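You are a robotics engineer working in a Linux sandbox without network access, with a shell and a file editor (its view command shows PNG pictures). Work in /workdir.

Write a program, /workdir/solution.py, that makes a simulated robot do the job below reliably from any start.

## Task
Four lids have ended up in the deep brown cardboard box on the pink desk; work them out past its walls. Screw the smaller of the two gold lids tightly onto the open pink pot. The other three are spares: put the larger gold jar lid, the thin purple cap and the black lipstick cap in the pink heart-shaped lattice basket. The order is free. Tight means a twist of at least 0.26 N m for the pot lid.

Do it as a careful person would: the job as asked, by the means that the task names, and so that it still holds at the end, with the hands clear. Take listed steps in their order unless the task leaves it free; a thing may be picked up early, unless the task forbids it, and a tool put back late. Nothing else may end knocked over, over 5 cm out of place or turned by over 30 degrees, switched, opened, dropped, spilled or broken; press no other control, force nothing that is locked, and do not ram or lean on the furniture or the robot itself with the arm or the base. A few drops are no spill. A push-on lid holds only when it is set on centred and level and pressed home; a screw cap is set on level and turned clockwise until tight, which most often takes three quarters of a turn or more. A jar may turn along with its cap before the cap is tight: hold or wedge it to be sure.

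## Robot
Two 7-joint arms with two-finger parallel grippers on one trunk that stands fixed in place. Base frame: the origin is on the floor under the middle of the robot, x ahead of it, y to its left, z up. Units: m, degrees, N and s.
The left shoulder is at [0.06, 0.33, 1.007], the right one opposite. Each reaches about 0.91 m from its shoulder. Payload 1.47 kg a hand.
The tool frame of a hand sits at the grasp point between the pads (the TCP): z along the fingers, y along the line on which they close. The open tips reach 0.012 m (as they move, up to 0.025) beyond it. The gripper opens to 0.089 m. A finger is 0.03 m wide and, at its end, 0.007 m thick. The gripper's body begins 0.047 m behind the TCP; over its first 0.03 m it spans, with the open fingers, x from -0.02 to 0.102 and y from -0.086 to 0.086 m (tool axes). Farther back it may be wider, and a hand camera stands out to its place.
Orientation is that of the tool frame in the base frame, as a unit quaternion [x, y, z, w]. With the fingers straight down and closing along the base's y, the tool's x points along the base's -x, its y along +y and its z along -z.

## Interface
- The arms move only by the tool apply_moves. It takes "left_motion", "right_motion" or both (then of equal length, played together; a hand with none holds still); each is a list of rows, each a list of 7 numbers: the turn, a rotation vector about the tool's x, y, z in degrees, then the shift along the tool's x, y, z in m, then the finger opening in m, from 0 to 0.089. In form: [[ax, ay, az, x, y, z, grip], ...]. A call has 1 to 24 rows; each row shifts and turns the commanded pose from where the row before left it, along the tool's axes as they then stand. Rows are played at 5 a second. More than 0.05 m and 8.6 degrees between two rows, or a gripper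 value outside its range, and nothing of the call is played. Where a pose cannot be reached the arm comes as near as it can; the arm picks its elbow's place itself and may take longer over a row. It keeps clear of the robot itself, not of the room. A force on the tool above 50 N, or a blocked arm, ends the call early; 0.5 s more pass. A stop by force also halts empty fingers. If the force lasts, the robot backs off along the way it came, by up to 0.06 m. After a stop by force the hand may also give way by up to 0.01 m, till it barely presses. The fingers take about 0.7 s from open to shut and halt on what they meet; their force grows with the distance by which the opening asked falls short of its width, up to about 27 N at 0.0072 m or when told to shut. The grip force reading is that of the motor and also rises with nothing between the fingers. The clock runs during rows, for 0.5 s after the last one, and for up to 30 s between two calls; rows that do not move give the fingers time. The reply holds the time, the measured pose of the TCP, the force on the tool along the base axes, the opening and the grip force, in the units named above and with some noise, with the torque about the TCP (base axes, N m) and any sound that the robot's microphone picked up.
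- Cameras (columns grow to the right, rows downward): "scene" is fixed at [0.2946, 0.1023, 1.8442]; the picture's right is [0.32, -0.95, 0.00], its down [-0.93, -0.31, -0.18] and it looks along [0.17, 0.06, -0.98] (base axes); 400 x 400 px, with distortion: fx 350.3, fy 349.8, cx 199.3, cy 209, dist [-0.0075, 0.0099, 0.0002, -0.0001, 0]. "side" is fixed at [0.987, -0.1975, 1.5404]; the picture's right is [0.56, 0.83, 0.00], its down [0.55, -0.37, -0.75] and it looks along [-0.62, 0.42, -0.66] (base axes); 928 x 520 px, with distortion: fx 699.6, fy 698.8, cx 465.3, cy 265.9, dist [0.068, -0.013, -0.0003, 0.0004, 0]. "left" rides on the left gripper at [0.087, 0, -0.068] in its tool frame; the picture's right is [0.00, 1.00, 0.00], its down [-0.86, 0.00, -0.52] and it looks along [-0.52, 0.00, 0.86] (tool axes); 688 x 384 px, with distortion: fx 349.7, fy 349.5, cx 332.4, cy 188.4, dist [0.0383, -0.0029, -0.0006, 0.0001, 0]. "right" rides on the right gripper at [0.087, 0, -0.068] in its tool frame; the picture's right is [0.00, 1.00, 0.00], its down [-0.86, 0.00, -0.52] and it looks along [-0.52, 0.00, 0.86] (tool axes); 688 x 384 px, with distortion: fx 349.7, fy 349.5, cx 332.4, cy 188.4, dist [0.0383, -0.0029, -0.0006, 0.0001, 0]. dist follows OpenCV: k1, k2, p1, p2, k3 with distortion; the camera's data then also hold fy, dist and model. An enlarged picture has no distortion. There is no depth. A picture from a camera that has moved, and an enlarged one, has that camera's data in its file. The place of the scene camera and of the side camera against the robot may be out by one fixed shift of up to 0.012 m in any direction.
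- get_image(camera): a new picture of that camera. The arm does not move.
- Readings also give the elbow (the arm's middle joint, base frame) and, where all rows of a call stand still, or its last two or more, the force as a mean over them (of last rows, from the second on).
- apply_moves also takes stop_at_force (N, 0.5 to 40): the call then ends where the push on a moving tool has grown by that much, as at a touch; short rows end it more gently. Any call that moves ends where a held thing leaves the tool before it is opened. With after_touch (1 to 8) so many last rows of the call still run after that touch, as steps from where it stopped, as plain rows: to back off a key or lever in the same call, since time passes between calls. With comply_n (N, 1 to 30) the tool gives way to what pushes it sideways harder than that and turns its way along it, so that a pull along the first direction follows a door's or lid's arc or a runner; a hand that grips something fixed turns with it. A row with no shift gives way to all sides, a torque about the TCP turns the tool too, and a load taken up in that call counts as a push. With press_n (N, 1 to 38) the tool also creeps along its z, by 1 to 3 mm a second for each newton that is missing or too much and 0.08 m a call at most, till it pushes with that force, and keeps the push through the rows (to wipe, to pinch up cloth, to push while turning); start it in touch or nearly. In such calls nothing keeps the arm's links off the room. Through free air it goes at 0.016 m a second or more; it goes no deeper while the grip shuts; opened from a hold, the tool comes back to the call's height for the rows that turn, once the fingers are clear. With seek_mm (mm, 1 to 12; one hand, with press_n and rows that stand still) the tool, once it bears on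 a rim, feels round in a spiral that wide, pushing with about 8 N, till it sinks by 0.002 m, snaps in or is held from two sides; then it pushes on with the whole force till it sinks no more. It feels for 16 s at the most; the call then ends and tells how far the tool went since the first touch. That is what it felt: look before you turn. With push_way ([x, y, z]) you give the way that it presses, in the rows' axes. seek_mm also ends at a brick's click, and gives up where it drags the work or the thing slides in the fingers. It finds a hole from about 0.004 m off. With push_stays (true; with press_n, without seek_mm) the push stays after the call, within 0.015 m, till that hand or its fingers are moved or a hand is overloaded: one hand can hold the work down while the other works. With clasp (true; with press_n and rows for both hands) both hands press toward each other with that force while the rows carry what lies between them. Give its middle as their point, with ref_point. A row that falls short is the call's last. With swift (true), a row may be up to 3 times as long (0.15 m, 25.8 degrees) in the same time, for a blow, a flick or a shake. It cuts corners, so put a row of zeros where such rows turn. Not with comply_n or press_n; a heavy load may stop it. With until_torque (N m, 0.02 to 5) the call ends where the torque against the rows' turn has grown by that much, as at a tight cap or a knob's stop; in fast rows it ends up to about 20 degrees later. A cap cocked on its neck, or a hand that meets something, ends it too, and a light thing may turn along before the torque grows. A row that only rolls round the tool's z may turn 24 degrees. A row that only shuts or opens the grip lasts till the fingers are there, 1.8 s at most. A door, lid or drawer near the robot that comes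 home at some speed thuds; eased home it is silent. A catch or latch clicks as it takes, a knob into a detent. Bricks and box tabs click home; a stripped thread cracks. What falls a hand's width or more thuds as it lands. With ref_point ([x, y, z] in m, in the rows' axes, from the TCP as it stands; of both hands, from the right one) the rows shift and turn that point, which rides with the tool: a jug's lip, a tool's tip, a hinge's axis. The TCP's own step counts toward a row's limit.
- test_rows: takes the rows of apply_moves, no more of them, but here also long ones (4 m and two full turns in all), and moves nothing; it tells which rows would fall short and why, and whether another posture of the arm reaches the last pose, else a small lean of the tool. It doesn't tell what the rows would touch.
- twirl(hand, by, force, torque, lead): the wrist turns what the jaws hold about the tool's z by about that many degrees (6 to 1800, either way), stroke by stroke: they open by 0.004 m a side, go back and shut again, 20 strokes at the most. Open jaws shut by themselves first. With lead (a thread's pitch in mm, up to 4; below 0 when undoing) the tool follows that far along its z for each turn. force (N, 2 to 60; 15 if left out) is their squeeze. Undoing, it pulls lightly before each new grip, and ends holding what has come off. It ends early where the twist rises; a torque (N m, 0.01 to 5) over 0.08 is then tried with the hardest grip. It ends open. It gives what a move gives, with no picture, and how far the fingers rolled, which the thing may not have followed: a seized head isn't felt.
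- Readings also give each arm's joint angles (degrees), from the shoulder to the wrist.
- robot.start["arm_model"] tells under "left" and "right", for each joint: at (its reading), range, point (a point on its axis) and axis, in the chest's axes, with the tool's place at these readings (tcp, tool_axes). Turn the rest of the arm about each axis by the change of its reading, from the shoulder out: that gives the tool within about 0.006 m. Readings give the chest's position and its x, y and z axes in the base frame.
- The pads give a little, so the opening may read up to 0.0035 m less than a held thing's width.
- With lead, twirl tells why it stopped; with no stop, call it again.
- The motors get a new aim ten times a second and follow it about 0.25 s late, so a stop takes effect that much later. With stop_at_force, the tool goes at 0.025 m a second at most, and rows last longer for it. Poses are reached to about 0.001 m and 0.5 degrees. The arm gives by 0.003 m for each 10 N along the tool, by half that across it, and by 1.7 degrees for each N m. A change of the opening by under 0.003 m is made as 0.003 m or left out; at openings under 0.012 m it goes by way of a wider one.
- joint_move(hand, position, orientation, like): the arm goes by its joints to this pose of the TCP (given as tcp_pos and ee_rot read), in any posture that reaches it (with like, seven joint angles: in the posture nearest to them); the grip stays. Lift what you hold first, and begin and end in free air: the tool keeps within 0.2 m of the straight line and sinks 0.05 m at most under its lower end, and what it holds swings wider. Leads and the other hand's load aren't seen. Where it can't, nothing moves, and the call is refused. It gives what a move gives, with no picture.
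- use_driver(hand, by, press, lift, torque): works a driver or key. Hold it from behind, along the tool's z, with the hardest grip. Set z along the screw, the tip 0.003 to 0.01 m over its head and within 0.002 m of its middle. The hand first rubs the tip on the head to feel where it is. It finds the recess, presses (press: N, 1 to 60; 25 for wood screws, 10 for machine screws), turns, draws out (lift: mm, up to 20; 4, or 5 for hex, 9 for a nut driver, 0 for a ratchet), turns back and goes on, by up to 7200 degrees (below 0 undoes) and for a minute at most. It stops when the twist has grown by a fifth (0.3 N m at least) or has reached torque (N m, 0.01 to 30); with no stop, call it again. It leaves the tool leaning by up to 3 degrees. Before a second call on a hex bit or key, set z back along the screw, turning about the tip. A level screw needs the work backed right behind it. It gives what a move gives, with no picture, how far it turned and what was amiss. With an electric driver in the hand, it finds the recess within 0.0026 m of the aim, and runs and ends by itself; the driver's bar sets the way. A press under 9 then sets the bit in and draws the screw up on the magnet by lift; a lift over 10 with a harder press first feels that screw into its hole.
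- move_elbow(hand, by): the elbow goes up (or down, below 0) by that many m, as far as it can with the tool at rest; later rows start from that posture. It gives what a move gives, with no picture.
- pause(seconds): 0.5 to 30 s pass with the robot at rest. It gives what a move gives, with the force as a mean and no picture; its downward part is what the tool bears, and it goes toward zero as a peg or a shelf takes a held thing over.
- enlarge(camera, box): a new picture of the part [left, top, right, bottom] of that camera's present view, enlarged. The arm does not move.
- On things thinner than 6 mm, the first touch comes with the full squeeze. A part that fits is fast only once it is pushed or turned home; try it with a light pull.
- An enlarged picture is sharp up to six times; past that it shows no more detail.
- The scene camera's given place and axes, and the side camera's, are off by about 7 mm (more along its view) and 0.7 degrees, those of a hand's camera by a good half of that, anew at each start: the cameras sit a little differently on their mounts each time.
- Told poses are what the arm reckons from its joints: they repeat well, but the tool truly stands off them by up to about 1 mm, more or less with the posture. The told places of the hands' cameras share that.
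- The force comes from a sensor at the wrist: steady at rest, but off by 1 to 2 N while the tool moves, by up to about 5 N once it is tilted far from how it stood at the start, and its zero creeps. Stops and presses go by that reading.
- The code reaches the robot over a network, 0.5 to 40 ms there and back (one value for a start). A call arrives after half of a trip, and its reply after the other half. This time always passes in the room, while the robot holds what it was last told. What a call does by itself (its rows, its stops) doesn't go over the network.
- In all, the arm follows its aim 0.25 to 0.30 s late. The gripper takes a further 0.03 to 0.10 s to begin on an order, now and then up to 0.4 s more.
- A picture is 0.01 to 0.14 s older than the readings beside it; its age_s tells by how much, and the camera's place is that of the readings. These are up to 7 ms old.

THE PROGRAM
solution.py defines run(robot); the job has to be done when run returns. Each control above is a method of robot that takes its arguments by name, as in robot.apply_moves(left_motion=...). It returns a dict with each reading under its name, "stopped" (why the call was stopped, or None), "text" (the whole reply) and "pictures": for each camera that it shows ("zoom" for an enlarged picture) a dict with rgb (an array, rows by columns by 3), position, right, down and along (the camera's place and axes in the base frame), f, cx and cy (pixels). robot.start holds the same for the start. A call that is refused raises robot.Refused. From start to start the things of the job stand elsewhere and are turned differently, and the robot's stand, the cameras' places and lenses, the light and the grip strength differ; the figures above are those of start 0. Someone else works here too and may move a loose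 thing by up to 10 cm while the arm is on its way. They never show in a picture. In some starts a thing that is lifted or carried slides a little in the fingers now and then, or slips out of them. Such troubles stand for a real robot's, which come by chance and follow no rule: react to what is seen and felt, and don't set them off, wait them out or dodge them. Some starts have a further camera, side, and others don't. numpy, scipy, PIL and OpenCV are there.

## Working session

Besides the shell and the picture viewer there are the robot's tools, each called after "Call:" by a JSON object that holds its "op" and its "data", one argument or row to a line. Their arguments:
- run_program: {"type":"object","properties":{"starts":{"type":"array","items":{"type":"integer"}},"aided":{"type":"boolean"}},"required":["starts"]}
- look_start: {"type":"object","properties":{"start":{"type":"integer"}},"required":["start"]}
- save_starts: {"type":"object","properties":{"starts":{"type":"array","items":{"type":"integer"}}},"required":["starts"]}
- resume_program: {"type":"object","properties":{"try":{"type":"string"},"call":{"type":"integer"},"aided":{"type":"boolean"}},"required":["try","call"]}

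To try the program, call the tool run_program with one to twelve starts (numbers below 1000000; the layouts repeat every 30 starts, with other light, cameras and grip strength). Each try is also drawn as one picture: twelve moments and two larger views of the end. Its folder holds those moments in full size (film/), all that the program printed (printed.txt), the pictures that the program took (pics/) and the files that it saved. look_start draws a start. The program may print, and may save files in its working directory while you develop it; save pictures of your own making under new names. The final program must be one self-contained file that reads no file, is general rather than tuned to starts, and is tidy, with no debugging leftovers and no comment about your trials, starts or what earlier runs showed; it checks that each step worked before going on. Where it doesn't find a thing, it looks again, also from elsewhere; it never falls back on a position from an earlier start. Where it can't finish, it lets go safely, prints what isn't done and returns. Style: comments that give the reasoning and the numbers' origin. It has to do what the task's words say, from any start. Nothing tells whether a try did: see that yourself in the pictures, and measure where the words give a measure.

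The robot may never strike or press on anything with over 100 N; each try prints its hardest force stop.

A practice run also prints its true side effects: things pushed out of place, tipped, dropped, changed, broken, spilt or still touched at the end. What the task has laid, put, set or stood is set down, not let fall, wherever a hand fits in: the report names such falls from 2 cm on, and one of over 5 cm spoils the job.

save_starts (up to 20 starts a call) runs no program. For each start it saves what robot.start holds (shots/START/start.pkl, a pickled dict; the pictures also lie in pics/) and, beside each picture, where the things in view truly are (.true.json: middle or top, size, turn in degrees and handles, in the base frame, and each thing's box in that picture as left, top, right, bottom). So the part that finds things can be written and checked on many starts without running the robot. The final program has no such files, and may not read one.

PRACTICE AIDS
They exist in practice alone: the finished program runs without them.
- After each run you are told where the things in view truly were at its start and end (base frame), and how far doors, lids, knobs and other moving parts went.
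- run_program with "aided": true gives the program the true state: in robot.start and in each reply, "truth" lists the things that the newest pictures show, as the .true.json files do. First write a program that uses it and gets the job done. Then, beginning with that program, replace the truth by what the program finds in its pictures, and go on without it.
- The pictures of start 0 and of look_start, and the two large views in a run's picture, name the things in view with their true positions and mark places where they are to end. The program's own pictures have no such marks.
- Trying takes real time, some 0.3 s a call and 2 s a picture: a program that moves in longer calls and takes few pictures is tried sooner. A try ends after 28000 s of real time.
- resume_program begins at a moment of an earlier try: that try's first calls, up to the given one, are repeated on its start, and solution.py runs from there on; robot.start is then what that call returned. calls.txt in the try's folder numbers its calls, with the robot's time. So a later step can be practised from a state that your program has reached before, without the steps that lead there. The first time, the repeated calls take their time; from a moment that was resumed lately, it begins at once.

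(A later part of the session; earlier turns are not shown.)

```bash
cd /workdir; cat dev/src/20_picture.py dev/src/25_find.py
```

```text
# ---------------------------------------------------------------------------- pictures

DESK_PINK = (0.52, 0.10)  # log(red/green) and log(blue/green) of the desk in neutral light


class Picture:
    """A camera picture that maps between pixels and the base frame."""

    def __init__(self, data, cast=None):
        self.rgb = np.ascontiguousarray(data["rgb"], np.uint8)
        self.cast = colour_cast(self.rgb) if cast is None else cast
        self.focal = np.array([data["f"], data.get("fy", data["f"])])
        self.middle = np.array([data["cx"], data["cy"]])
        self.lens = np.array(data.get("dist", np.zeros(5)), float)
        self.told = (np.array(data["position"], float),
                     Rotation.from_matrix(np.array([data["right"], data["down"], data["along"]]).T).as_matrix())
        self.place, self.axes = self.told
        self.hidden = np.zeros(self.rgb.shape[:2], np.uint8)
        self.maps = {}

    def correct(self, error):
        """Apply a mounting error: a shift (m) and a turn (rad), both in the camera's own axes."""
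        place, axes = self.told
        self.place, self.axes = place + axes @ error[:3], axes @ Rotation.from_rotvec(error[3:]).as_matrix()
        return self

    def hide(self, points):
        """Leave out the part of the picture that a convex body (a finger) covers."""
        ahead = points[(points - self.place) @ self.axes[:, 2] > 0.03]
        hull = cv2.convexHull(self.pixels(ahead).round().astype(np.int32))
        cv2.fillConvexPoly(self.hidden, hull, 1)
        cv2.polylines(self.hidden, [hull], True, 1, 14)

    def pixels(self, points):
        local = (points - self.place) @ self.axes
        # Far outside the picture the lens formula folds back, so such points are held at its border.
        x, y = np.moveaxis(np.clip(local[..., :2] / np.maximum(local[..., 2:], 1e-3), -1.5, 1.5), -1, 0)
        k1, k2, p1, p2, k3 = self.lens
        r2 = x * x + y * y
        radial = 1 + r2 * (k1 + r2 * (k2 + r2 * k3))
        return np.stack([x * radial + 2 * p1 * x * y + p2 * (r2 + 2 * x * x),
                         y * radial + 2 * p2 * x * y + p1 * (r2 + 2 * y * y)], -1) * self.focal + self.middle

    def own_rays(self, pixels):
        matrix = np.array([[self.focal[0], 0, self.middle[0]], [0, self.focal[1], self.middle[1]], [0, 0, 1]])
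        flat = cv2.undistortPoints(np.asarray(pixels, float).reshape(-1, 1, 2), matrix, self.lens)[:, 0]
        return unit(np.c_[flat, np.ones(len(flat))])

    def on_level(self, pixels, z):
        rays = self.own_rays(pixels) @ self.axes.T
        return self.place + rays * ((z - self.place[2]) / rays[:, 2:])

    def size_of(self, length, point):
        return length * self.focal[0] / max((point - self.place) @ self.axes[:, 2], 0.05)

    def sample(self, kind, pixels):
        """The map of this kind at these pixels; NaN where the picture shows nothing."""
        if kind not in self.maps:
            self.maps[kind] = np.where(self.hidden, np.nan, colour_map(self.rgb, self.cast, kind)).astype(np.float32)
        return ndimage.map_coordinates(self.maps[kind], [pixels[..., 1], pixels[..., 0]], order=1, cval=np.nan)


def log_colours(rgb):
    """The logarithms of red/green, of blue/green and of green. The two ratios hardly change in a shadow."""
    red, green, blue = np.moveaxis(np.log(cv2.GaussianBlur(rgb.astype(np.float32), (0, 0), 0.8) + 6), -1, 0)
    return red - green, blue - green, green


def colour_cast(rgb):
    """What the light and the camera add to the two ratios, judged by the desk's pink."""
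    reddish, bluish, _ = log_colours(rgb)
    desk = (reddish > 0.3) & (reddish + bluish > 0.3) & (rgb[..., 0] > 70) & (rgb.max(-1) < 240)
    return np.median([reddish[desk], bluish[desk]], axis=1) - DESK_PINK if desk.mean() > 0.02 else np.zeros(2)


def colour_map(rgb, cast, kind):
    """How unlike the named colour each pixel is; the numbers are each paint's ratios in neutral light."""
    reddish, bluish, green = log_colours(rgb)
    reddish, bluish = reddish - cast[0], bluish - cast[1]
    if kind == "gold":  # a highlight washes the yellow out, but no card is that bright
        glare = np.clip((cv2.GaussianBlur(rgb, (0, 0), 0.8).min(-1) - 235.0) / 15, 0, 1)
        return bluish + 1.0 - 1.2 * np.clip(green - np.log(170), 0, np.maximum(-bluish, 0) * 2) - 0.5 * glare
    if kind == "brown":
        return np.hypot(reddish - 0.22, np.maximum(bluish + 0.4, 0))
    if kind == "purple":  # both ratios grow on its shaded side
        return np.hypot(np.maximum(np.abs(reddish - 0.45 * bluish) - 0.1, 0), np.minimum(bluish - 0.5, 0))
    if kind == "black":
        return np.hypot(np.hypot(reddish - 0.13, bluish), 0.6 * np.maximum(green - np.log(65), 0))
    if kind == "white":
        return np.hypot(np.hypot(reddish - 0.03, bluish + 0.08), 0.5 * np.minimum(green - np.log(130), 0))
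    if kind == "pink":
        return np.hypot(np.minimum(reddish - 0.3, 0), np.minimum(bluish + 0.08, 0))
    return np.exp(green) if kind == "green" else green


def shared_features(pictures, middle):
    """Match features between each two pictures. All are first redrawn as the level through `middle`
    would look from straight above, so that one feature has the same look and nearly the same place in all."""
    step = 0.001
    plan = level_grid(middle, 0.36, step).reshape(-1, 721, 3)
    sift = cv2.SIFT_create(contrastThreshold=0.015)
    features = []
    for picture in pictures:
        view = picture.sample("green", picture.pixels(plan))
        clear = cv2.erode(np.isfinite(view).astype(np.uint8), np.ones((13, 13)))
        keys = sift.detect(np.nan_to_num(view).clip(0, 255).astype(np.uint8), clear)
        keys = [cv2.KeyPoint(*pt, size, 0, 0, octave) for pt, size, octave in {(k.pt, k.size, k.octave) for k in keys}]
        keys, looks = sift.compute(np.nan_to_num(view).clip(0, 255).astype(np.uint8), keys)
        if len(keys) > 10:
            # OpenCV's SIFT reports its points a quarter of a pixel too far right and down.
            places = plan[0, 0] + np.array([[k.pt[0] - 0.25, k.pt[1] - 0.25, 0] for k in keys]) * step
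            features.append((picture, places, picture.own_rays(picture.pixels(places)), looks))
    pairs = []
    for (a, places_a, rays_a, looks_a), (b, places_b, rays_b, looks_b) in itertools.combinations(features, 2):
        unlike = cdist(looks_a, looks_b) + 1000 * (cdist(places_a, places_b) > 0.08)
        best, second = np.sort(unlike, axis=1)[:, :2].T
        good = (best < 0.8 * second) & (best < 280)
        pairs.append((a, b, rays_a[good], rays_b[unlike.argmin(1)[good]]))
    return pairs


def mounting_error(pictures, middle):
    """How a hand camera truly sits on its mount, from the rule that the rays to one feature must meet."""
    pairs = shared_features([picture.correct(np.zeros(6)) for picture in pictures], middle)
    # The unknowns count in units of their told spread: first the mount's, then each arm pose's.
    spread = np.repeat([[0.003, 0.005]] + [[0.0004, 0.0007]] * len(pictures), 3, axis=1)

    def misses(unknowns):
        errors = unknowns.reshape(-1, 6) * spread
        for picture, own in zip(pictures, errors[1:]):
            picture.correct(errors[0] + own)
        found = [np.zeros(0)]
        for a, b, rays_a, rays_b in pairs:
            base = unit(b.place - a.place)
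            across_a, across_b = np.cross(base, rays_a @ a.axes.T), np.cross(base, rays_b @ b.axes.T)
            found.append(a.focal[0] * np.cross(across_a, across_b) @ base / np.sqrt((across_a**2 + across_b**2).sum(1)))
        return np.concatenate(found)

    unknowns = np.zeros(spread.size)
    for scale in (8.0, 4.0, 2.0, 1.0, 0.7, 0.5, 0.5):  # pixels; false matches lose their weight step by step
        weight = 1 / (1 + (misses(unknowns) / scale) ** 2) / min(scale, 1.0)
        unknowns = least_squares(lambda u: np.r_[weight * misses(u), u], unknowns, method="lm").x
    return unknowns[:6] * spread[0]
# ---------------------------------------------------------------------------- finding things
# A pose is a row of five numbers: x, y, z of the middle, then the yaw and the tilt of the axis in degrees.


def pose_axes(poses):
    return Rotation.from_euler("ZY", poses[..., 3:5], degrees=True).as_matrix()


def put(thing, pose):
    thing.centre, thing.axes = pose[:3].copy(), pose_axes(pose)


def outline_score(pictures, solid, poses, width, sharp=False, end_only=False):
    """For each pose, how much more the solid's colour shows just inside its outline than just outside:
    the mean round the outline and over the pictures, from -1 to 1. `width` is how far it looks, in m."""
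    axes = pose_axes(poses)
    corners = solid.corners
    following = np.roll(corners, -1, axis=0)
    outward = unit(np.cross(following - corners, Z))
    shares = (np.arange(48 // len(corners)) + 0.5)[:, None, None, None] / (48 // len(corners))
    total = 0.0
    for picture in pictures:
        eye = np.einsum("nj,njk->nk", picture.place - poses[:, :3], axes)
        # A side that faces the camera adds its far edge to the outline, any other side its near edge.
        facing = eye @ outward.T > (corners * outward).sum(1)
        way = np.where(eye[:, 2:] > 0, 1.0, -1.0)
        levels = np.repeat(np.where(facing & (not end_only), -way, way) * solid.length / 2, 2, axis=1)
        ring = np.stack([corners, following], 1).reshape(-1, 3) + levels[..., None] * Z
        start = picture.pixels(poses[:, None, :3] + np.einsum("njk,nmk->nmj", axes, ring))
        run = np.roll(start, -1, axis=1) - start
        length = np.linalg.norm(run, axis=-1)
        out = run[..., ::-1] * [-1, 1] * (way / np.maximum(length, 1e-9))[..., None]
        spots = start + shares * run
        wide = out * max(1.5, picture.size_of(max(width, 0.0025), poses[:, :3].mean(0)))
        contrast = np.tanh((picture.sample(solid.colour, spots + wide) - picture.sample(solid.colour, spots - wide)) / 0.35)
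        if sharp:
            contrast = contrast + np.sqrt(np.abs(picture.sample("green", spots + out) - picture.sample("green", spots - out)) / 40 + 0.05)
        shown = np.maximum((np.isfinite(contrast).mean(0) * length).sum(1), 0.7 * length.sum(1) + 1e-9)
        total += (np.nan_to_num(contrast).mean(0) * length).sum(1) / shown
    return total / len(pictures)


def climb(score, pose, steps, finest=0.0002):
    """Improve a pose by trying its neighbours, in ever smaller steps. Gives the pose and its score."""
    steps = np.array(steps, float)
    around = np.array(list(itertools.product(*[(0, -1, 1) if step else (0,) for step in steps])))
    while True:
        for _ in range(8):
            scores = score(pose + around * steps, steps[:3].max())
            pose = pose + around[scores.argmax()] * steps
            if scores.argmax() == 0:
                break
        if steps[:3].max() <= finest:
            return pose, scores.max()
        steps /= 2


def search(score, poses, steps, finest=0.0002, tries=3):
    """Score all the poses, and refine the best few that lie well apart."""
    if not len(poses):
        return []
    scores = np.concatenate([score(poses[k:k + 1000], max(steps[:3])) for k in range(0, len(poses), 1000)])
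    found = []
    while len(found) < tries and np.isfinite(scores.max()):
        pose = poses[scores.argmax()]
        found.append(climb(score, pose, steps, finest))
        scores[np.linalg.norm(poses[:, :3] - pose[:3], axis=1) < 3 * max(steps[:3])] = -np.inf
    return found


def coloured(pictures, kind, points, limit):
    """Which of the points show this colour in at least half of the pictures that show them at all."""
    unlike = np.array([picture.sample(kind, picture.pixels(points)) for picture in pictures])
    return (unlike < limit).sum(0) >= np.maximum(np.isfinite(unlike).sum(0) / 2, 1)


def turned(points, yaws, tilt=0.0):
    return np.vstack([np.c_[points, np.tile([yaw, tilt], (len(points), 1))] for yaw in yaws])


def thing_score(pictures, thing, poses, width, sharp=False):
    """A standing thing shows its whole outline and that of its top; the pot is told by its balm alone."""
    ends = [True] if thing.colour == "white" else [False] if abs(poses[0, 4]) > 60 else [False, True]
    return np.mean([outline_score(pictures, thing, poses, width, sharp, end_only) for end_only in ends], axis=0)


def best_of(found):
    return max(found, key=lambda hit: hit[1], default=(None, 0.0))


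def spot_cylinder(pictures, thing, places):
    """The best pose of a thing that stands or lies on one of these places, and its score."""
    score = functools.partial(thing_score, pictures, thing)
    limit = 0.6 if thing.colour == "gold" else 0.25
    standing = places[coloured(pictures, thing.colour, places + thing.length * Z, limit)]
    found = search(score, turned(standing + thing.length / 2 * Z, [0]), [0.003, 0.003, 0, 0, 0])
    if thing.length > 3 * thing.radius:
        lying = places[coloured(pictures, thing.colour, places + thing.radius * Z, limit)]
        found += search(score, turned(lying + thing.radius * Z, range(0, 180, 15), 90), [0.003, 0.003, 0, 6, 0])
    pose, best = best_of(found)
    return (sharpen(pictures, thing, pose) if found else None), best


def spot_again(pictures, thing):
    """The best pose of a thing right by its last one, and its score."""
    along = thing.axes[:, 2]
    last = np.r_[thing.centre, bearing(along), 90 * thing.lying]
    pose, score = climb(functools.partial(thing_score, pictures, thing), last, [0.002, 0.002, 0, 4 * thing.lying, 0])
    return sharpen(pictures, thing, pose), score * (apart(pose, last) < 0.006)


def sharpen(pictures, thing, pose):
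    """Colour is blurred in these cameras, so the last millimetres go by the edges of brightness too."""
    near = turned(level_grid(pose[:3], 0.003, 0.001), [pose[3]], pose[4])
    return search(functools.partial(thing_score, pictures, thing, sharp=True), near, [0.0005, 0.0005, 0, 0, 0], tries=1)[0][0]


def spot_box(pictures, box, middles, steps, finest):
    """The best pose of the box with its centre near one of these points, and its score."""
    middles = middles[coloured(pictures, "brown", middles, 0.2)]
    # It stands on the pink desk, so much of a ring round it is pink.
    ring = 0.2 * heading(np.arange(0, 360, 30)) - box.length / 2 * Z
    middles = middles[coloured(pictures, "pink", middles[:, None] + ring, 0.1).mean(1) > 0.3]
    return best_of(search(functools.partial(outline_score, pictures, box), turned(middles, range(0, 180, 15)), steps, finest))


def edge_score(pictures, basket, poses, width):
    """For each pose, how much more the brightness changes across the basket's edges than along them.
    Its pink is the desk's, so it is told by its long clean edges among the short ones of the lattice."""
    points, ways = basket.edges()
    axes = pose_axes(poses)
    total = 0.0
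    for picture in pictures:
        spots, ahead = (picture.pixels(poses[:, None, :3] + np.einsum("njk,mk->nmj", axes, p))
                        for p in (points, points + 0.001 * ways))
        along = unit(ahead - spots + 1e-9) * max(1.2, picture.size_of(width, poses[:, :3].mean(0)))
        change = [np.tanh(np.abs(picture.sample("light", spots + way) - picture.sample("light", spots - way)) / 0.3)
                  for way in (along[..., ::-1] * [-1, 1], along)]
        contrast = change[0] - change[1]
        total += np.nansum(contrast, axis=1) / np.maximum(np.isfinite(contrast).sum(1), 0.7 * len(points))
    return total / len(pictures)


def spot_basket(pictures, basket, middle, reach):
    """The best pose near `middle`, and its score: first by pink lattice all over its walls, then by its edges.
    Its last pose is tried as well."""
    textures = []
    for picture in pictures:
        blur = picture.size_of(0.004, middle)
        light = colour_map(picture.rgb, picture.cast, "light")
        busy = np.minimum(np.abs(light - cv2.GaussianBlur(light, (0, 0), blur)) / 0.1, 1)
        pink = colour_map(cv2.GaussianBlur(picture.rgb, (0, 0), blur), picture.cast, "pink") < 0.1
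        textures.append(np.where(picture.hidden, np.nan, cv2.GaussianBlur(busy * pink, (0, 0), 1.5 * blur)))

    def texture(points):
        values = np.array([ndimage.map_coordinates(t, np.moveaxis(p.pixels(points)[..., ::-1], -1, 0), order=0, cval=np.nan)
                           for p, t in zip(pictures, textures)])
        return np.nansum(values, axis=0) / (np.isfinite(values).sum(0) + 0.5)

    def lattice_score(poses, _width):
        return texture(poses[:, None, :3] + np.einsum("njk,mk->nmj", pose_axes(poses), basket.lattice())).mean(1)

    places = level_grid(middle, reach, 0.015)
    places = places[texture(places + 0.05 * Z) > 0.05]
    score, steps = functools.partial(edge_score, pictures, basket), [0.002, 0.002, 0, 2, 0]
    found = [] if basket.axes is None else [climb(score, np.r_[basket.centre, bearing(basket.axes[:, 0]), 0], steps)]
    for pose, _ in search(lattice_score, turned(places, range(0, 180, 20)), [0.016, 0.016, 0, 10, 0], 0.004, tries=5):
        found += search(score, turned(level_grid(pose[:3], 0.018, 0.003), pose[3] + np.arange(-15, 16, 5)), steps)
    return best_of(found)
```

```bash
cd /workdir; cat dev/src/30_plan.py dev/src/40_arm.py
```

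```text
# ---------------------------------------------------------------------------- planning
# The hand comes down and goes up vertically and all obstacles stand on the desk, so a plan only
# needs checking at its lowest pose. Each merit counts in metres of room round the hand.

AMPLE = 0.012       # more room than this is no better: the pictures place things to about 2 mm
PAD_HALF = 0.016    # half a finger's width
FLOOR_GAP = 0.003   # left under the shut fingertips
LID_TILT = 32.0     # at this slant the jar lid is 7 mm narrower than the basket, and hangs down to its floor
SLIDE_SHARE = 0.72  # a lid under the fingertips goes this much of their way
POT_TILT = 28.0     # lets the holding hand reach the pot from the side and still stay above the desk
LIFT = 0.03         # from here up, the fingers on the pot lid can turn beside the box's wall
TWIST_RANGE = 40.0  # a snug lid is tight within about 20 degrees


@dataclass
class Plan:
    pos: np.ndarray
    rot: np.ndarray
    room: float = AMPLE
    way: object = None  # how the step goes on from there


def best_choice(merit, *ranges):
    """The values within their ranges that have the most merit: the best of a crowd breed the next crowd."""
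    low, high = np.array(ranges, float).T
    random = np.random.default_rng(0)
    choices = random.uniform(low, high, (1500, len(low)))
    for spread in (0.15, 0.1, 0.07, 0.05, 0.03, 0.02, 0.01):
        best = choices[np.argsort(-merit(*choices.T))[:20]]
        young = np.repeat(best, 10, axis=0) + random.normal(0, spread, (200, len(low))) * (high - low)
        choices = np.vstack([best, np.clip(young, low, high)])
    return choices[merit(*choices.T).argmax()]


def room(pos, rot, shape, obstacles):
    """For each tool pose, the smallest gap between the shape's points and the obstacles."""
    points = pos[..., None, :] + shape @ np.swapaxes(rot, -1, -2)
    gaps = np.full(points.shape[:-1], AMPLE)
    for obstacle in obstacles:
        low = points[..., 2] < obstacle.top + AMPLE
        gaps[low] = np.minimum(gaps[low], obstacle.gap(points[low]))
    return gaps.min(-1)


def opening_for(thing):
    """Little play round a lid, which lies near walls; more round a cap, which a brush would topple."""
    return min(2 * thing.radius + (0.024 if thing.radius < 0.02 else 0.013), FULL_OPENING)


def pad_point(rot, lean, opening, across):
    """From the TCP to a point on the fingertips' end, `across` toward the corner that the lean brings lowest."""
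    return rotate(rot, linkage(opening)[1] * Z - np.multiply.outer(across * np.clip(lean / 5, -1, 1), X))


def grasp_pose(thing, yaw, lean):
    """The fingers shut level, across the thing's axis."""
    if thing.lying:
        yaw = bearing(thing.axes[:, 2]) + 180 * np.round(yaw / 180)
    rot, width = hand_rotation(yaw, lean), 2 * thing.radius
    if not (thing.flat or thing.lying):  # by its top 15 mm, which keeps the hand high at the basket
        return at_height(thing.centre, thing.top - 0.008) - rot @ ((linkage(width)[1] - 0.007) * Z), rot
    # The pads' lowest corners go almost to the floor, and 3 mm past the line on which they meet the thing.
    bottom = 2 * thing.centre[2] - thing.top
    pos = thing.centre - pad_point(rot, lean, width, PAD_HALF - 0.0035)
    pos[..., 2] = bottom + FLOOR_GAP - pad_point(rot, lean, width, PAD_HALF)[..., 2]
    return pos, rot


def grasp_merit(arm, thing, obstacles, leans, yaw, lean, shift=0.0):
    """`leans` holds the least, the best and the most lean with which the thing can be put down again."""
    pos, rot = grasp_pose(thing, yaw, lean)
    gap = room(pos + shift, rot, hand_shape(opening_for(thing)), obstacles)
    return gap - 0.0003 * np.abs(lean - leans[1]) - arm.strain(pos + shift, rot)


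def plan_grasp(arm, thing, obstacles, leans):
    merit = functools.partial(grasp_merit, arm, thing, obstacles, leans)
    pos, rot = grasp_pose(thing, *best_choice(merit, (0, 360), leans[::2]))
    return Plan(pos, rot, room(pos, rot, hand_shape(opening_for(thing)), obstacles))


def plan_shift(arm, lid, obstacles, leans):
    """Where to slide a lid, past nothing else, so that the hand fits round it."""
    def merit(x, y, yaw, lean):
        shift = np.c_[x, y, 0 * x]
        on_way = np.min([room(lid.centre + share * shift, lid.axes, lid.surface(), obstacles) for share in (0.4, 0.7, 1)], axis=0)
        return (grasp_merit(arm, lid, obstacles, leans, yaw, lean, shift)
                - np.maximum(0.008 - on_way, 0) - 0.02 * np.hypot(x, y))

    return np.r_[best_choice(merit, (-0.06, 0.06), (-0.06, 0.06), (0, 360), leans[::2])[:2], 0]


def plan_slide(arm, lid, obstacles, leans):
    """How to set the shut fingertips on a lid so that they stay on it, and clear of the rest, all the way."""
    way = plan_shift(arm, lid, obstacles, leans) / SLIDE_SHARE

    def pose(x, y, yaw, lean):
        rot = hand_rotation(yaw, lean)
        return at_height(lid.centre, lid.top) + np.stack([x, y, 0 * x], -1) - pad_point(rot, lean, 0.0, PAD_HALF), rot

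    def gap(pos, rot):
        return np.min([room(pos + share * way, rot, hand_shape(0.0), obstacles) for share in (0, 0.5, 1)], axis=0)

    def merit(x, y, yaw, lean):
        pos, rot = pose(x, y, yaw, lean)
        slip = (1 - SLIDE_SHARE) * way
        off_middle = np.maximum(np.hypot(x, y), np.hypot(x + slip[0], y + slip[1]))
        return (gap(pos, rot) - 0.0002 * lean - 0.1 * off_middle - np.maximum(off_middle - lid.radius + 0.01, 0)
                - arm.strain(pos, rot) - arm.strain(pos + way, rot))

    pos, rot = pose(*best_choice(merit, (-0.025, 0.025), (-0.025, 0.025), (0, 360), (0, 35)))
    return Plan(pos, rot, gap(pos, rot), way)


def release_opening(thing):
    return min(2 * thing.radius + 0.007, FULL_OPENING)


def plan_setting_down(arm, place, obstacles):
    """How to set the held thing down at a place on the desk, leaning as it was taken."""
    hold = arm.hold

    def pose(yaw):
        rot = turn(Z, yaw) @ hold.origin[1]
        pos = place - rot @ hold.offset
        pos[..., 2] = place[2] - (hold.shape() @ hold.origin[1][2]).min()
        return pos, rot

    def gap(pos, rot):
        return room(pos, rot, hand_shape(release_opening(hold.thing)), obstacles)

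    pos, rot = pose(*best_choice(lambda yaw: gap(*pose(yaw)) - arm.strain(*pose(yaw)) - 1e-6 * np.abs(yaw), (-180, 180)))
    return Plan(pos, rot, gap(pos, rot))


def plan_stowing(arm, basket, others):
    """How to set the held thing down in the basket: as low as the hand fits in, and a cap upright."""
    hold = arm.hold
    # The camera stays on the robot's side, where it has been looking for anything in the way.
    square = bearing(basket.axes[:, 0])
    square -= 180 * np.round((square - bearing(basket.centre - arm.shoulder)) / 180)
    hand = hand_shape(release_opening(hold.thing))

    def pose(x, y, height, yaw, lean, roll):
        rot = hand_rotation(square + yaw, lean, roll)
        pos = basket.centre + np.stack([x, y, 0 * x], -1) @ turn(Z, square).T - rot @ hold.offset
        pos[..., 2] = basket.centre[2] + basket.FLOOR + np.maximum(height, 0) - (rot[..., 2, :] @ hold.shape().T).min(-1)
        return pos, rot

    def gap(pos, rot):
        return room(pos, rot, np.vstack([hand, hold.shape()]), [basket] + others)

    def merit(x, y, height, yaw, lean, roll):
        pos, rot = pose(x, y, height, yaw, lean, roll)
        if hold.thing.flat:  # toward one end, which leaves the floor at the other for the caps
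            fault = 0.3 * np.abs(y - 0.015)
        else:
            upright = np.abs(rot[:, 2] @ hold.axes[:, 2])
            fault = 0.0 if abs(hold.axes[2, 2]) < 0.7 else 0.0001 * np.degrees(np.arccos(np.minimum(upright, 1)))
        return np.minimum(gap(pos, rot), 0.003) - 0.1 * np.maximum(height, 0) - fault - arm.strain(pos, rot)

    pos, rot = pose(*best_choice(merit, (-0.03, 0.03), (-0.06, 0.06), (-0.03, 0.04), (-15, 15), (-20, 15), (-12, 12)))
    return Plan(pos, rot, gap(pos, rot))


def plan_stroke(arm, lid, pos, obstacles):
    """The longest clockwise turn of the upright hand at `pos` that its last joint allows and that takes no
    knuckle near the box. Gives the plan for its start and its length in degrees."""
    step = 10
    rots = hand_rotation(bearing(pos - arm.shoulder) - 180 - np.arange(-145, 146, step))
    gaps = room(pos, rots, hand_shape(opening_for(lid)), obstacles) - arm.stretch(pos, rots)
    runs, _ = ndimage.label(gaps >= min(0.005, gaps.max() - 0.001))
    free = np.flatnonzero(runs == np.bincount(runs)[1:].argmax() + 1)
    return Plan(pos, rots[free[0]], gaps[free[0]], step * (len(free) - 1))


def plan_tightening(turner, holder, pot, pos, obstacles):
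    """The turner lifts the pot by its lid and leans away; the holder takes its body from the side, camera up.
    Gives the turner's plan on the standing pot; its way holds the plans of both hands in the air."""
    foot = pot.centre - pot.length / 2 * Z
    above_foot = pos[2] - foot[2]
    side = np.sign(holder.shoulder[1] - turner.shoulder[1])
    open_hand, shut_hand = hand_shape(opening_for(pot)), hand_shape(2 * pot.radius)

    def poses(toward, camera, back):
        tip_over = turn(heading(toward - 90), POT_TILT)
        axis, out = tip_over @ Z, rotate(tip_over, heading(toward))
        base = foot + 0.025 * Z - np.multiply.outer(back, X)  # low, so that a slip does no harm
        # The holder's pads reach from 4 mm under the foot to 9 mm under the lid, and 7 mm past the pot's axis.
        return ((base + above_foot * axis, tip_over @ hand_rotation(toward + camera)),
                (base + 0.012 * axis + 0.010 * out, np.stack([axis, np.cross(axis, out), -out], -1)))

    def gap(toward, camera, back, spin):
        (turn_pos, turn_rot), holding = poses(toward, camera, back)
        return np.min([room(pos, hand_rotation(toward + camera + spin), open_hand, obstacles),
                       room(pos + LIFT * Z, hand_rotation(toward + camera + spin / 2), shut_hand, obstacles),
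                       room(turn_pos, turn_rot, shut_hand, obstacles),
                       room(turn_pos, turn_rot @ turn(Z, TWIST_RANGE), shut_hand, obstacles),
                       room(*holding, open_hand, obstacles)], axis=0)

    def merit(toward, camera, back, spin):
        turning, (hold_pos, hold_rot) = poses(toward, camera, back)
        # Pointing straight away from its shoulder keeps the holder's elbow up, if its wrist stays clear of the shoulder.
        cramp = np.maximum(0.33 - apart(hold_pos - holder.wrist_back * hold_rot[..., 2], holder.shoulder), 0)
        least = gap(toward, camera, back, spin)
        return (least - 5 * np.maximum(0.005 - least, 0) - 0.4 * back - 2 * cramp**2 - 0.00002 * np.abs(spin)
                - 0.0001 * np.abs(wrap(toward - bearing(holder.shoulder - foot)))
                - turner.strain(pos + LIFT * Z, hand_rotation(toward + camera + spin))
                - turner.strain(*turning) - holder.strain(hold_pos, hold_rot))

    # All through the twist the turner's camera points away from the holder's to within 55 degrees.
    choice = best_choice(merit, sorted((85 * side, 135 * side)), (TWIST_RANGE - 55, 55), (0, 0.025), (-70, 70))
    toward, camera, _, spin = choice
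    return Plan(pos, hand_rotation(toward + camera + spin), gap(*choice), [Plan(*pose) for pose in poses(*choice[:3])])
# ---------------------------------------------------------------------------- one arm

MAX_ROWS = 24
TOUCH = 3.0  # N: just over the 1 to 2 N by which the force reading is off while the tool moves
# The hand camera in the tool frame: its place, and its right, down and viewing axes as columns.
CAMERA_PLACE = np.array([0.087, 0.0, -0.068])
CAMERA_AXES = np.array([[0.0, -0.856, -0.517], [1.0, 0.0, 0.0], [0.0, -0.517, 0.856]])


class Setback(Exception):
    """A step did not work out. The hands are made safe, and it is tried again from a new look."""


class Impasse(Setback):
    """Trying again would not help."""


@dataclass
class Hold:
    """A thing in the fingers, with its centre and its axes in the tool frame."""

    thing: Cylinder
    offset: np.ndarray
    axes: np.ndarray
    origin: tuple = None  # the tool pose at which it was taken

    def shape(self):
        return self.offset + self.thing.surface() @ self.axes.T


def blend(start, goal, spin, step, step_degrees):
    """Poses along a straight line. The tool's z swings over directly, which keeps the wrist within reach,
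    while the hand spins round it by `spin`, which may be the long way."""
    (pos_a, rot_a), (pos_b, rot_b) = start, goal
    swing = swing_between(rot_a, rot_b)
    angle = np.hypot(spin, np.degrees(np.linalg.norm(swing)))
    count = int(max(np.linalg.norm(pos_b - pos_a) / step, angle / step_degrees)) + 1
    return [(pos_a + s * (pos_b - pos_a), Rotation.from_rotvec(s * swing).as_matrix() @ rot_a @ turn(Z, s * spin))
            for s in np.arange(1, count + 1) / count]


class Arm:
    def __init__(self, robot, readings, name):
        self.robot, self.readings, self.name = robot, readings, name
        model = robot.start["arm_model"][name]
        joints, along = np.array(model["point"]), np.array(model["tool_axes"][2])
        self.shoulder = joints[0] + robot.start["chest position"]
        self.span = np.linalg.norm(joints[3] - joints[0]) + np.linalg.norm(joints[5] - joints[3])
        self.wrist_back = (model["tcp"] - joints[5]) @ along
        self.wrist_aside = np.linalg.norm(np.cross(model["tcp"] - joints[5], along))
        self.roll_sign = np.sign(model["axis"][6] @ along)
        self.grip = FULL_OPENING
        self.hold = None
        self.mount, self.cast = np.zeros(6), None  # its camera's errors of place and of colour
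        self.failed = []  # tool poses that proved blocked or out of reach

    def read(self, what):
        return np.array(self.readings[f"{self.name}_{what}"])

    @property
    def pos(self):
        return self.read("tcp_pos")

    @property
    def rot(self):
        return Rotation.from_quat(self.read("ee_rot")).as_matrix()

    def stretch(self, pos, rot):
        """By how much a tool pose takes the arm nearer than 2 cm to its full length."""
        along = rot[..., 2]
        wrist = pos - self.wrist_back * along - self.shoulder
        needed = np.hypot(np.linalg.norm(np.cross(wrist, along), axis=-1) - self.wrist_aside, (wrist * along).sum(-1))
        return np.maximum(needed - self.span + 0.02, 0)

    def reaches(self, point):
        """Whether the upright hand can take something there."""
        return self.stretch(point + 0.02 * Z, FINGERS_DOWN) < 0.015

    def above(self, pos, rot, height):
        """The place at this height over a tool pose, drawn in toward the shoulder if it is out of reach."""
        high = at_height(pos, max(height, pos[2]))
        return high - 1.2 * self.stretch(high, rot) * heading(bearing(high - self.shoulder))

    def strain(self, pos, rot):
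        """What speaks against a tool pose: a stretched arm, a last joint near its end, a like pose that has failed."""
        strain = self.stretch(pos, rot) + 0.00002 * np.maximum(np.abs(self.roll(pos, rot)) - 110, 0)
        for old_pos, old_rot in self.failed:
            strain = strain + 0.01 * (apart(pos, old_pos) < 0.02) * np.maximum(1 - angle_between(rot, old_rot) / 30, 0)
        return strain

    def rows(self, poses):
        rows = []
        for (pos_a, rot_a), (pos_b, rot_b) in zip([(self.pos, self.rot)] + poses, poses):
            spin = Rotation.from_matrix(rot_a.T @ rot_b).as_rotvec(degrees=True)
            rows.append([*spin.tolist(), *(rot_a.T @ (pos_b - pos_a)).tolist(), float(self.grip)])
        return rows

    def still(self, count):
        return [[0.0] * 6 + [float(self.grip)]] * count

    def play(self, rows, **options):
        """Tells whether a stop that was asked for ended the rows; any other stop is a setback."""
        for first in range(0, len(rows), MAX_ROWS):
            self.readings.update(self.robot.apply_moves(**{self.name + "_motion": rows[first:first + MAX_ROWS]}, **options))
            self.check_hold()
            if "asked" in (self.readings["stopped"] or ""):
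                return True
            if self.readings["stopped"]:
                raise Setback(self.readings["stopped"])
        return False

    def grips(self, thing):
        """The pads give by up to 3.5 mm."""
        return -0.005 < self.read("gripper_width") - 2 * thing.radius < 0.003

    def check_hold(self):
        if self.hold:
            thing = self.hold.thing
            thing.centre = self.pos + self.rot @ self.hold.offset
            if not self.grips(thing):
                self.hold = None
                raise Setback(f"the {thing.name} slipped out of the fingers")

        self.grip, self.hold = opening, None
        self.play(self.still(3))

    def glide(self, pos, rot=None, step=0.03, **options):
        """A short straight move."""
        rot = self.rot if rot is None else rot
        poses = blend((self.pos, self.rot), (pos, rot), spin_between(self.rot, rot), step, 8.0)
        return self.play(self.rows(poses) + self.still(2), **options)

    def roll(self, pos, rot):
        """About what the last joint reads at a pose: 0 with the camera on the hand's far side."""
        return self.roll_sign * wrap(bearing(pos - self.shoulder) - bearing(rot[..., 1]) - 90)

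    def legs(self, stops):
        """(start, goal, spin) for each stop. Past 150 degrees either way the arm spares its last joint by
        swinging the elbow: inward at the upper end, outward and into the room at the lower one. So each
        turn goes the way round that keeps the joint between -155 and 205 degrees."""
        start, joint = (self.pos, self.rot), self.read("joint angles")[6]
        legs, roll = [], joint + wrap(self.roll(*start) - joint)
        for goal in stops:
            spin, new_roll = spin_between(start[1], goal[1]), 25 + wrap(self.roll(*goal) - 25)
            sweep = wrap(bearing(goal[0] - self.shoulder) - bearing(start[0] - self.shoulder))
            if abs(spin) > 1:
                spin += 360 * round((self.roll_sign * (new_roll - roll) - sweep - spin) / 360)
            legs.append((start, goal, spin))
            start, roll = goal, roll + self.roll_sign * (sweep + spin)
        return legs

    def raise_elbow(self):
        self.readings.update(self.robot.move_elbow(hand=self.name, by=0.15))

    def travel(self, pos, rot, height, then=()):
        """Go up to `height`, over and down to a pose, if the arm can also go on from there to the poses `then`.
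        Tells whether it could."""
        elbow = self.read("elbow") - self.shoulder
        outward = elbow @ heading(bearing(self.pos - self.shoulder) + 90) * np.sign(self.shoulder[1])
        if outward > 0.1 or elbow[2] < 0.05:  # turns of the hand let the elbow drift
            self.raise_elbow()
        stops = [(self.above(self.pos, self.rot, height), self.rot)] if self.pos[2] < height - 0.003 else []
        stops += [(self.above(pos, rot, height), rot)] * bool(pos[2] < height - 0.003) + [(pos, rot)]
        legs = self.legs(stops + list(then))
        trial = self.rows([pose for leg in legs for pose in blend(*leg, 1.0, 60.0)])
        if self.robot.test_rows(**{self.name + "_motion": trial}).get(self.name + " hand would fall short"):
            return False
        self.play(self.rows([pose for leg in legs[:len(stops)] for pose in blend(*leg, 0.04, 8.0)]) + self.still(1))
        return np.linalg.norm(self.pos - pos) < 0.006

    def park(self):
        """High in front of its own shoulder, where it is out of the other arm's way and off the desk."""
        place = self.shoulder + [0.28, 0.0, 0.19]
        if np.linalg.norm(self.pos - place) > 0.01:
            self.travel(place, hand_rotation(180), self.shoulder[2])

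    def look(self):
        """A picture without the parts that the fingers and what they hold cover."""
        picture = Picture(self.robot.get_image(camera=self.name)["pictures"][self.name], self.cast).correct(self.mount)
        finger = finger_shape(round(float(self.read("gripper_width")), 3))
        for shape in [finger, finger * [1, -1, 1]] + ([self.hold.shape()] if self.hold else []):
            picture.hide(self.pos + shape @ self.rot.T)
        return picture

    def view(self, target, distance, height, side=0.0, slant=0.0):
        """A picture with the target in its middle, or None if that is out of reach. The camera rides on the
        hand's far side, which leans the wrist toward the robot; for a far target it leans further.
        A load hides the picture's lower half, so then the target is put in the middle of the upper one."""
        out = bearing(target - self.shoulder)
        for back in (0, 10, 20, 30, 40):
            axes = turn(heading(out - 90), back) @ turn(Z, out + side) @ turn(Y, slant) @ np.c_[-Y, -X, -Z]
            rot = Rotation.from_matrix(axes @ turn(X, -14 * bool(self.hold)) @ CAMERA_AXES.T).as_matrix()
            pos = target - distance * axes[:, 2] - rot @ CAMERA_PLACE
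            pos[2] = max(pos[2], height - 0.02)
            if self.strain(pos, rot) < 0.015 and self.travel(pos, rot, height):
                return self.look()
        return None
```

```bash
cd /workdir; cat dev/src/50_desk.py
```

```text
# ---------------------------------------------------------------------------- what is on the desk

SEEN = 0.5          # true outlines score 0.55 to 0.95, chance ones up to 0.45
BOX_SEEN = 0.4      # its outline runs past things of like colour, and scores less
BASKET_SEEN = 0.3   # its true edges score 0.35 to 0.55, chance ones up to 0.25
STILL_THERE = 0.6   # this share of those scores is enough at the very place where a thing was before
SEAT_DEPTH = 0.007  # the lid drops this far over the pot's neck before the threads meet


class Desk:
    """Where things are, kept up to date from the hands' cameras."""

    def __init__(self, robot):
        self.robot, self.readings = robot, dict(robot.start)
        self.arms = [Arm(robot, self.readings, name) for name in ("left", "right")]
        self.box, self.basket = Box(), Basket()
        self.pot = Cylinder("pot", "white", 0.060, 0.044, coloured_width=0.047)
        self.pot_lid = Cylinder("pot lid", "gold", 0.061, 0.014)
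        self.jar_lid = Cylinder("jar lid", "gold", 0.082, 0.014)
        self.caps = [Cylinder("lipstick cap", "black", 0.022, 0.042), Cylinder("purple cap", "purple", 0.016, 0.059)]
        self.things = [self.box, self.basket, self.pot, self.pot_lid, self.jar_lid, *self.caps]
        self.level = None  # z of the desk top
        self.lid_on_pot = False
        self.first_views = []  # pictures from before anything was moved
        self.boxed = []  # the things that they show in the box

    @property
    def clear_height(self):
        """A TCP height from which fingers and load pass over all that stands on the desk."""
        return self.level + 0.23

    def other(self, arm):
        return self.arms[arm is self.arms[0]]

    def nearest(self, point):
        return min(self.arms, key=lambda arm: apart(arm.shoulder, point))

    def known(self, *but):
        return [thing for thing in self.things if thing.axes is not None and thing not in but]

    def correct_level(self, change):
        self.level += change
        for thing in self.known():
            thing.centre = thing.centre + change * Z

    def bare_place(self):
        """The middle of a patch of plain desk that both arms can reach."""
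        step, reach = 0.005, 0.3
        points = level_grid(at_height(self.box.centre, self.level), reach, step)
        bare = coloured(self.first_views, "pink", points, 0.1)
        for thing in self.known():
            bare &= thing.inset(points) < -0.02 if isinstance(thing, Container) else apart(points, thing.centre) > thing.radius + 0.02
        bare = ndimage.binary_closing(bare.reshape(round(2 * reach / step) + 1, -1))  # over the desk's thin trim line
        free = np.minimum(ndimage.distance_transform_edt(bare).ravel() * step, 0.07)
        return points[np.argmax(free - sum(arm.stretch(points + 0.03 * Z, FINGERS_DOWN) for arm in self.arms) / 2)]

    def places(self, thing, middle, reach):
        """Points round `middle` on whatever would bear the thing there."""
        points = level_grid(at_height(middle, self.level), reach, 0.004)
        on_pot = points + (self.pot.length - SEAT_DEPTH) * Z
        for base in self.known(thing):
            if isinstance(base, Container):
                points[base.inset(points) > 0, 2] += base.FLOOR
            elif base.flat and base.radius > thing.radius and thing is not self.pot:
                points[apart(points, base.centre) < base.radius, 2] = base.top
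        return np.vstack([points, on_pot]) if thing is self.pot_lid and self.lid_on_pot else points

    def settle(self, thing, axes):
        """Note where a thing that was let go comes to rest: on its end or its side, on what lies under it."""
        upright = thing.flat or abs(axes[2, 2]) > 0.7
        rise = thing.length / 2 if upright else thing.radius
        put(thing, np.r_[self.places(thing, thing.centre, 0)[-1] + rise * Z, bearing(axes[:, 2]), 90 * (not upright)])

    def lookalike(self, thing, pose):
        """Whether this was on the desk already while the thing lay in the box, like the card reader's dark edge."""
        if thing not in self.boxed or any(base.inset(pose[:3]) > 0 for base in self.known() if isinstance(base, Container)):
            return False
        steps = [0.004, 0.004, 0, 6 * bool(pose[4]), 0]
        return any(climb(functools.partial(thing_score, [picture], thing), pose, steps, 0.001)[1] > SEEN
                   for picture in self.first_views)

    def spot(self, picture, thing, middle, reach):
        """The best pose of a lid, a cap or the pot, and its score."""
        if thing.axes is not None:
            pose, score = spot_again([picture], thing)
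            if score > SEEN * STILL_THERE:
                return pose, score
        places = self.places(thing, middle, reach)
        while True:
            pose, score = spot_cylinder([picture], thing, places)
            if score <= SEEN or not self.lookalike(thing, pose):
                return pose, score
            places = places[apart(places, pose) > 0.04]

    def see(self, picture, thing, middle, reach):
        """Look for a thing within `reach` of a point, and note its place if it shows."""
        if thing is self.basket:
            needed, (pose, score) = BASKET_SEEN, spot_basket([picture], thing, at_height(middle, self.level), reach)
        elif thing is self.box:
            middles = level_grid(at_height(middle, self.level + thing.length / 2), reach, 0.015)
            needed, (pose, score) = BOX_SEEN, spot_box([picture], thing, middles, [0.008, 0.008, 0, 4, 0], 0.0002)
        else:
            needed, (pose, score) = SEEN, self.spot(picture, thing, middle, reach)
        if score <= needed:  # if it is partly hidden, the older place is the better one
            return score > needed * STILL_THERE and thing.axes is not None and apart(pose, thing.centre) < 0.007
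        put(thing, pose)
        if thing is self.pot_lid and self.lid_on_pot:
            self.lid_on_pot = pose[2] > self.level + self.pot.length / 2
            if self.lid_on_pot:
                self.pot.centre = at_height(pose, self.level + self.pot.length / 2)
        return True

    def view(self, arm, target, distance=0.28, **angles):
        self.other(arm).park()
        return arm.view(at_height(target, self.level + 0.045), distance, self.clear_height, **angles)

    def survey(self):
        """Find the box, measure each hand camera's errors over it, and take a first look at everything."""
        pictures = [Picture(data) for data in self.robot.start["pictures"].values()]
        box_pose = self.find_box(pictures)
        put(self.box, box_pose)
        self.level = box_pose[2] - self.box.length / 2
        views = self.first_views = [picture for arm in self.arms for picture in self.calibrate(arm)]
        box_pose, _ = climb(functools.partial(outline_score, views, self.box), box_pose, [0.008, 0.008, 0.008, 4, 0])
        put(self.box, box_pose)
        self.level = box_pose[2] - self.box.length / 2
        any(self.see(picture, self.pot, self.box.centre, 0.5) for picture in views)
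        self.boxed = [thing for thing in (self.pot_lid, self.jar_lid, *self.caps)
                      if any(self.see(picture, thing, self.box.centre, 0.12) for picture in views)]

    def find_box(self, pictures):
        """Anywhere in front of the robot, at any usual table height; the arms may be hiding it at first."""
        middles = np.vstack([level_grid(np.array([0.6, 0, z]), 0.6, 0.025) for z in np.arange(0.66, 1.0, 0.04)])
        for _ in range(3):
            pose, score = spot_box(pictures, self.box, middles, [0.016, 0.016, 0.016, 8, 0], 0.004)
            if score > 0.28:
                return pose
            for arm in self.arms:
                arm.park()
            pictures = [Picture(self.robot.get_image(camera=name)["pictures"][name]) for name in self.robot.start["pictures"]]
        raise Setback("no camera shows the box")

    def calibrate(self, arm):
        """Views of one patch from many sides fix most of the mount's error, views of other patches the rest."""
        aside = 0.1 * np.sign(arm.shoulder[1]) * Y
        patch = self.box.centre + aside
        views = [self.view(arm, self.box.centre)]
        views += [self.view(arm, patch, 0.34, side=side, slant=slant)
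                  for side, slant in ((-70, -15), (-70, 25), (0, 0), (70, 25), (70, -15))]
        views = [picture for picture in views + [self.view(arm, patch + aside - 0.1 * X, 0.3)] if picture]
        if len(views) < 4:
            raise Setback(f"the {arm.name} camera cannot be brought over the desk")
        arm.cast = np.median([picture.cast for picture in views], axis=0)
        arm.mount = mounting_error(views, at_height(patch, self.level))
        for picture in views:
            picture.cast = arm.cast
            picture.correct(arm.mount)
        return views

    def look_for(self, arm, thing, looks):
        """Try (arm, place, distance, side, slant) looks until the thing shows; note its neighbours' places too."""
        for looker, place, distance, side, slant in looks:
            picture = self.view(looker, place, distance, side=side, slant=slant)
            if picture is None or not self.see(picture, thing, place, 0.3):
                continue
            if distance > 0.3 or apart(thing.centre, place) > 0.05:  # far from the picture's middle: look again
                place, thing.axes = thing.centre, None
                picture = self.view(arm, place) or self.view(self.other(arm), place) or picture
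                if not self.see(picture, thing, place, 0.12):
                    continue
            for other in self.known(thing):
                if apart(other.centre, place) < 0.16 and not (other is self.pot and self.lid_on_pot):
                    self.see(picture, other, other.centre, 0.12)
            return True
        return False

    def revisit(self, arm, thing):
        """Look at a thing's last place from above; glare or a wall may hide it, so then from two other sides."""
        return self.look_for(arm, thing, [(arm, thing.centre, 0.28, side, slant) for side, slant in ((0, 0), (70, 20), (-70, 20))])

    def locate(self, arm, thing):
        """Look at a thing, and search the desk for it if it is gone."""
        if thing.centre is not None and self.revisit(arm, thing):
            return
        places = self.box.centre + [[0.1, 0.25, 0], [-0.1, 0.25, 0], [-0.1, 0, 0], [0.1, 0, 0], [0.1, -0.2, 0], [-0.1, -0.2, 0]]
        thing.axes = None
        if not self.look_for(arm, thing, [(self.nearest(place), place, 0.36, side, slant)
                                          for side, slant in ((0, 0), (60, 20)) for place in places]):
            raise Impasse(f"the {thing.name} is not to be seen on the desk")
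```

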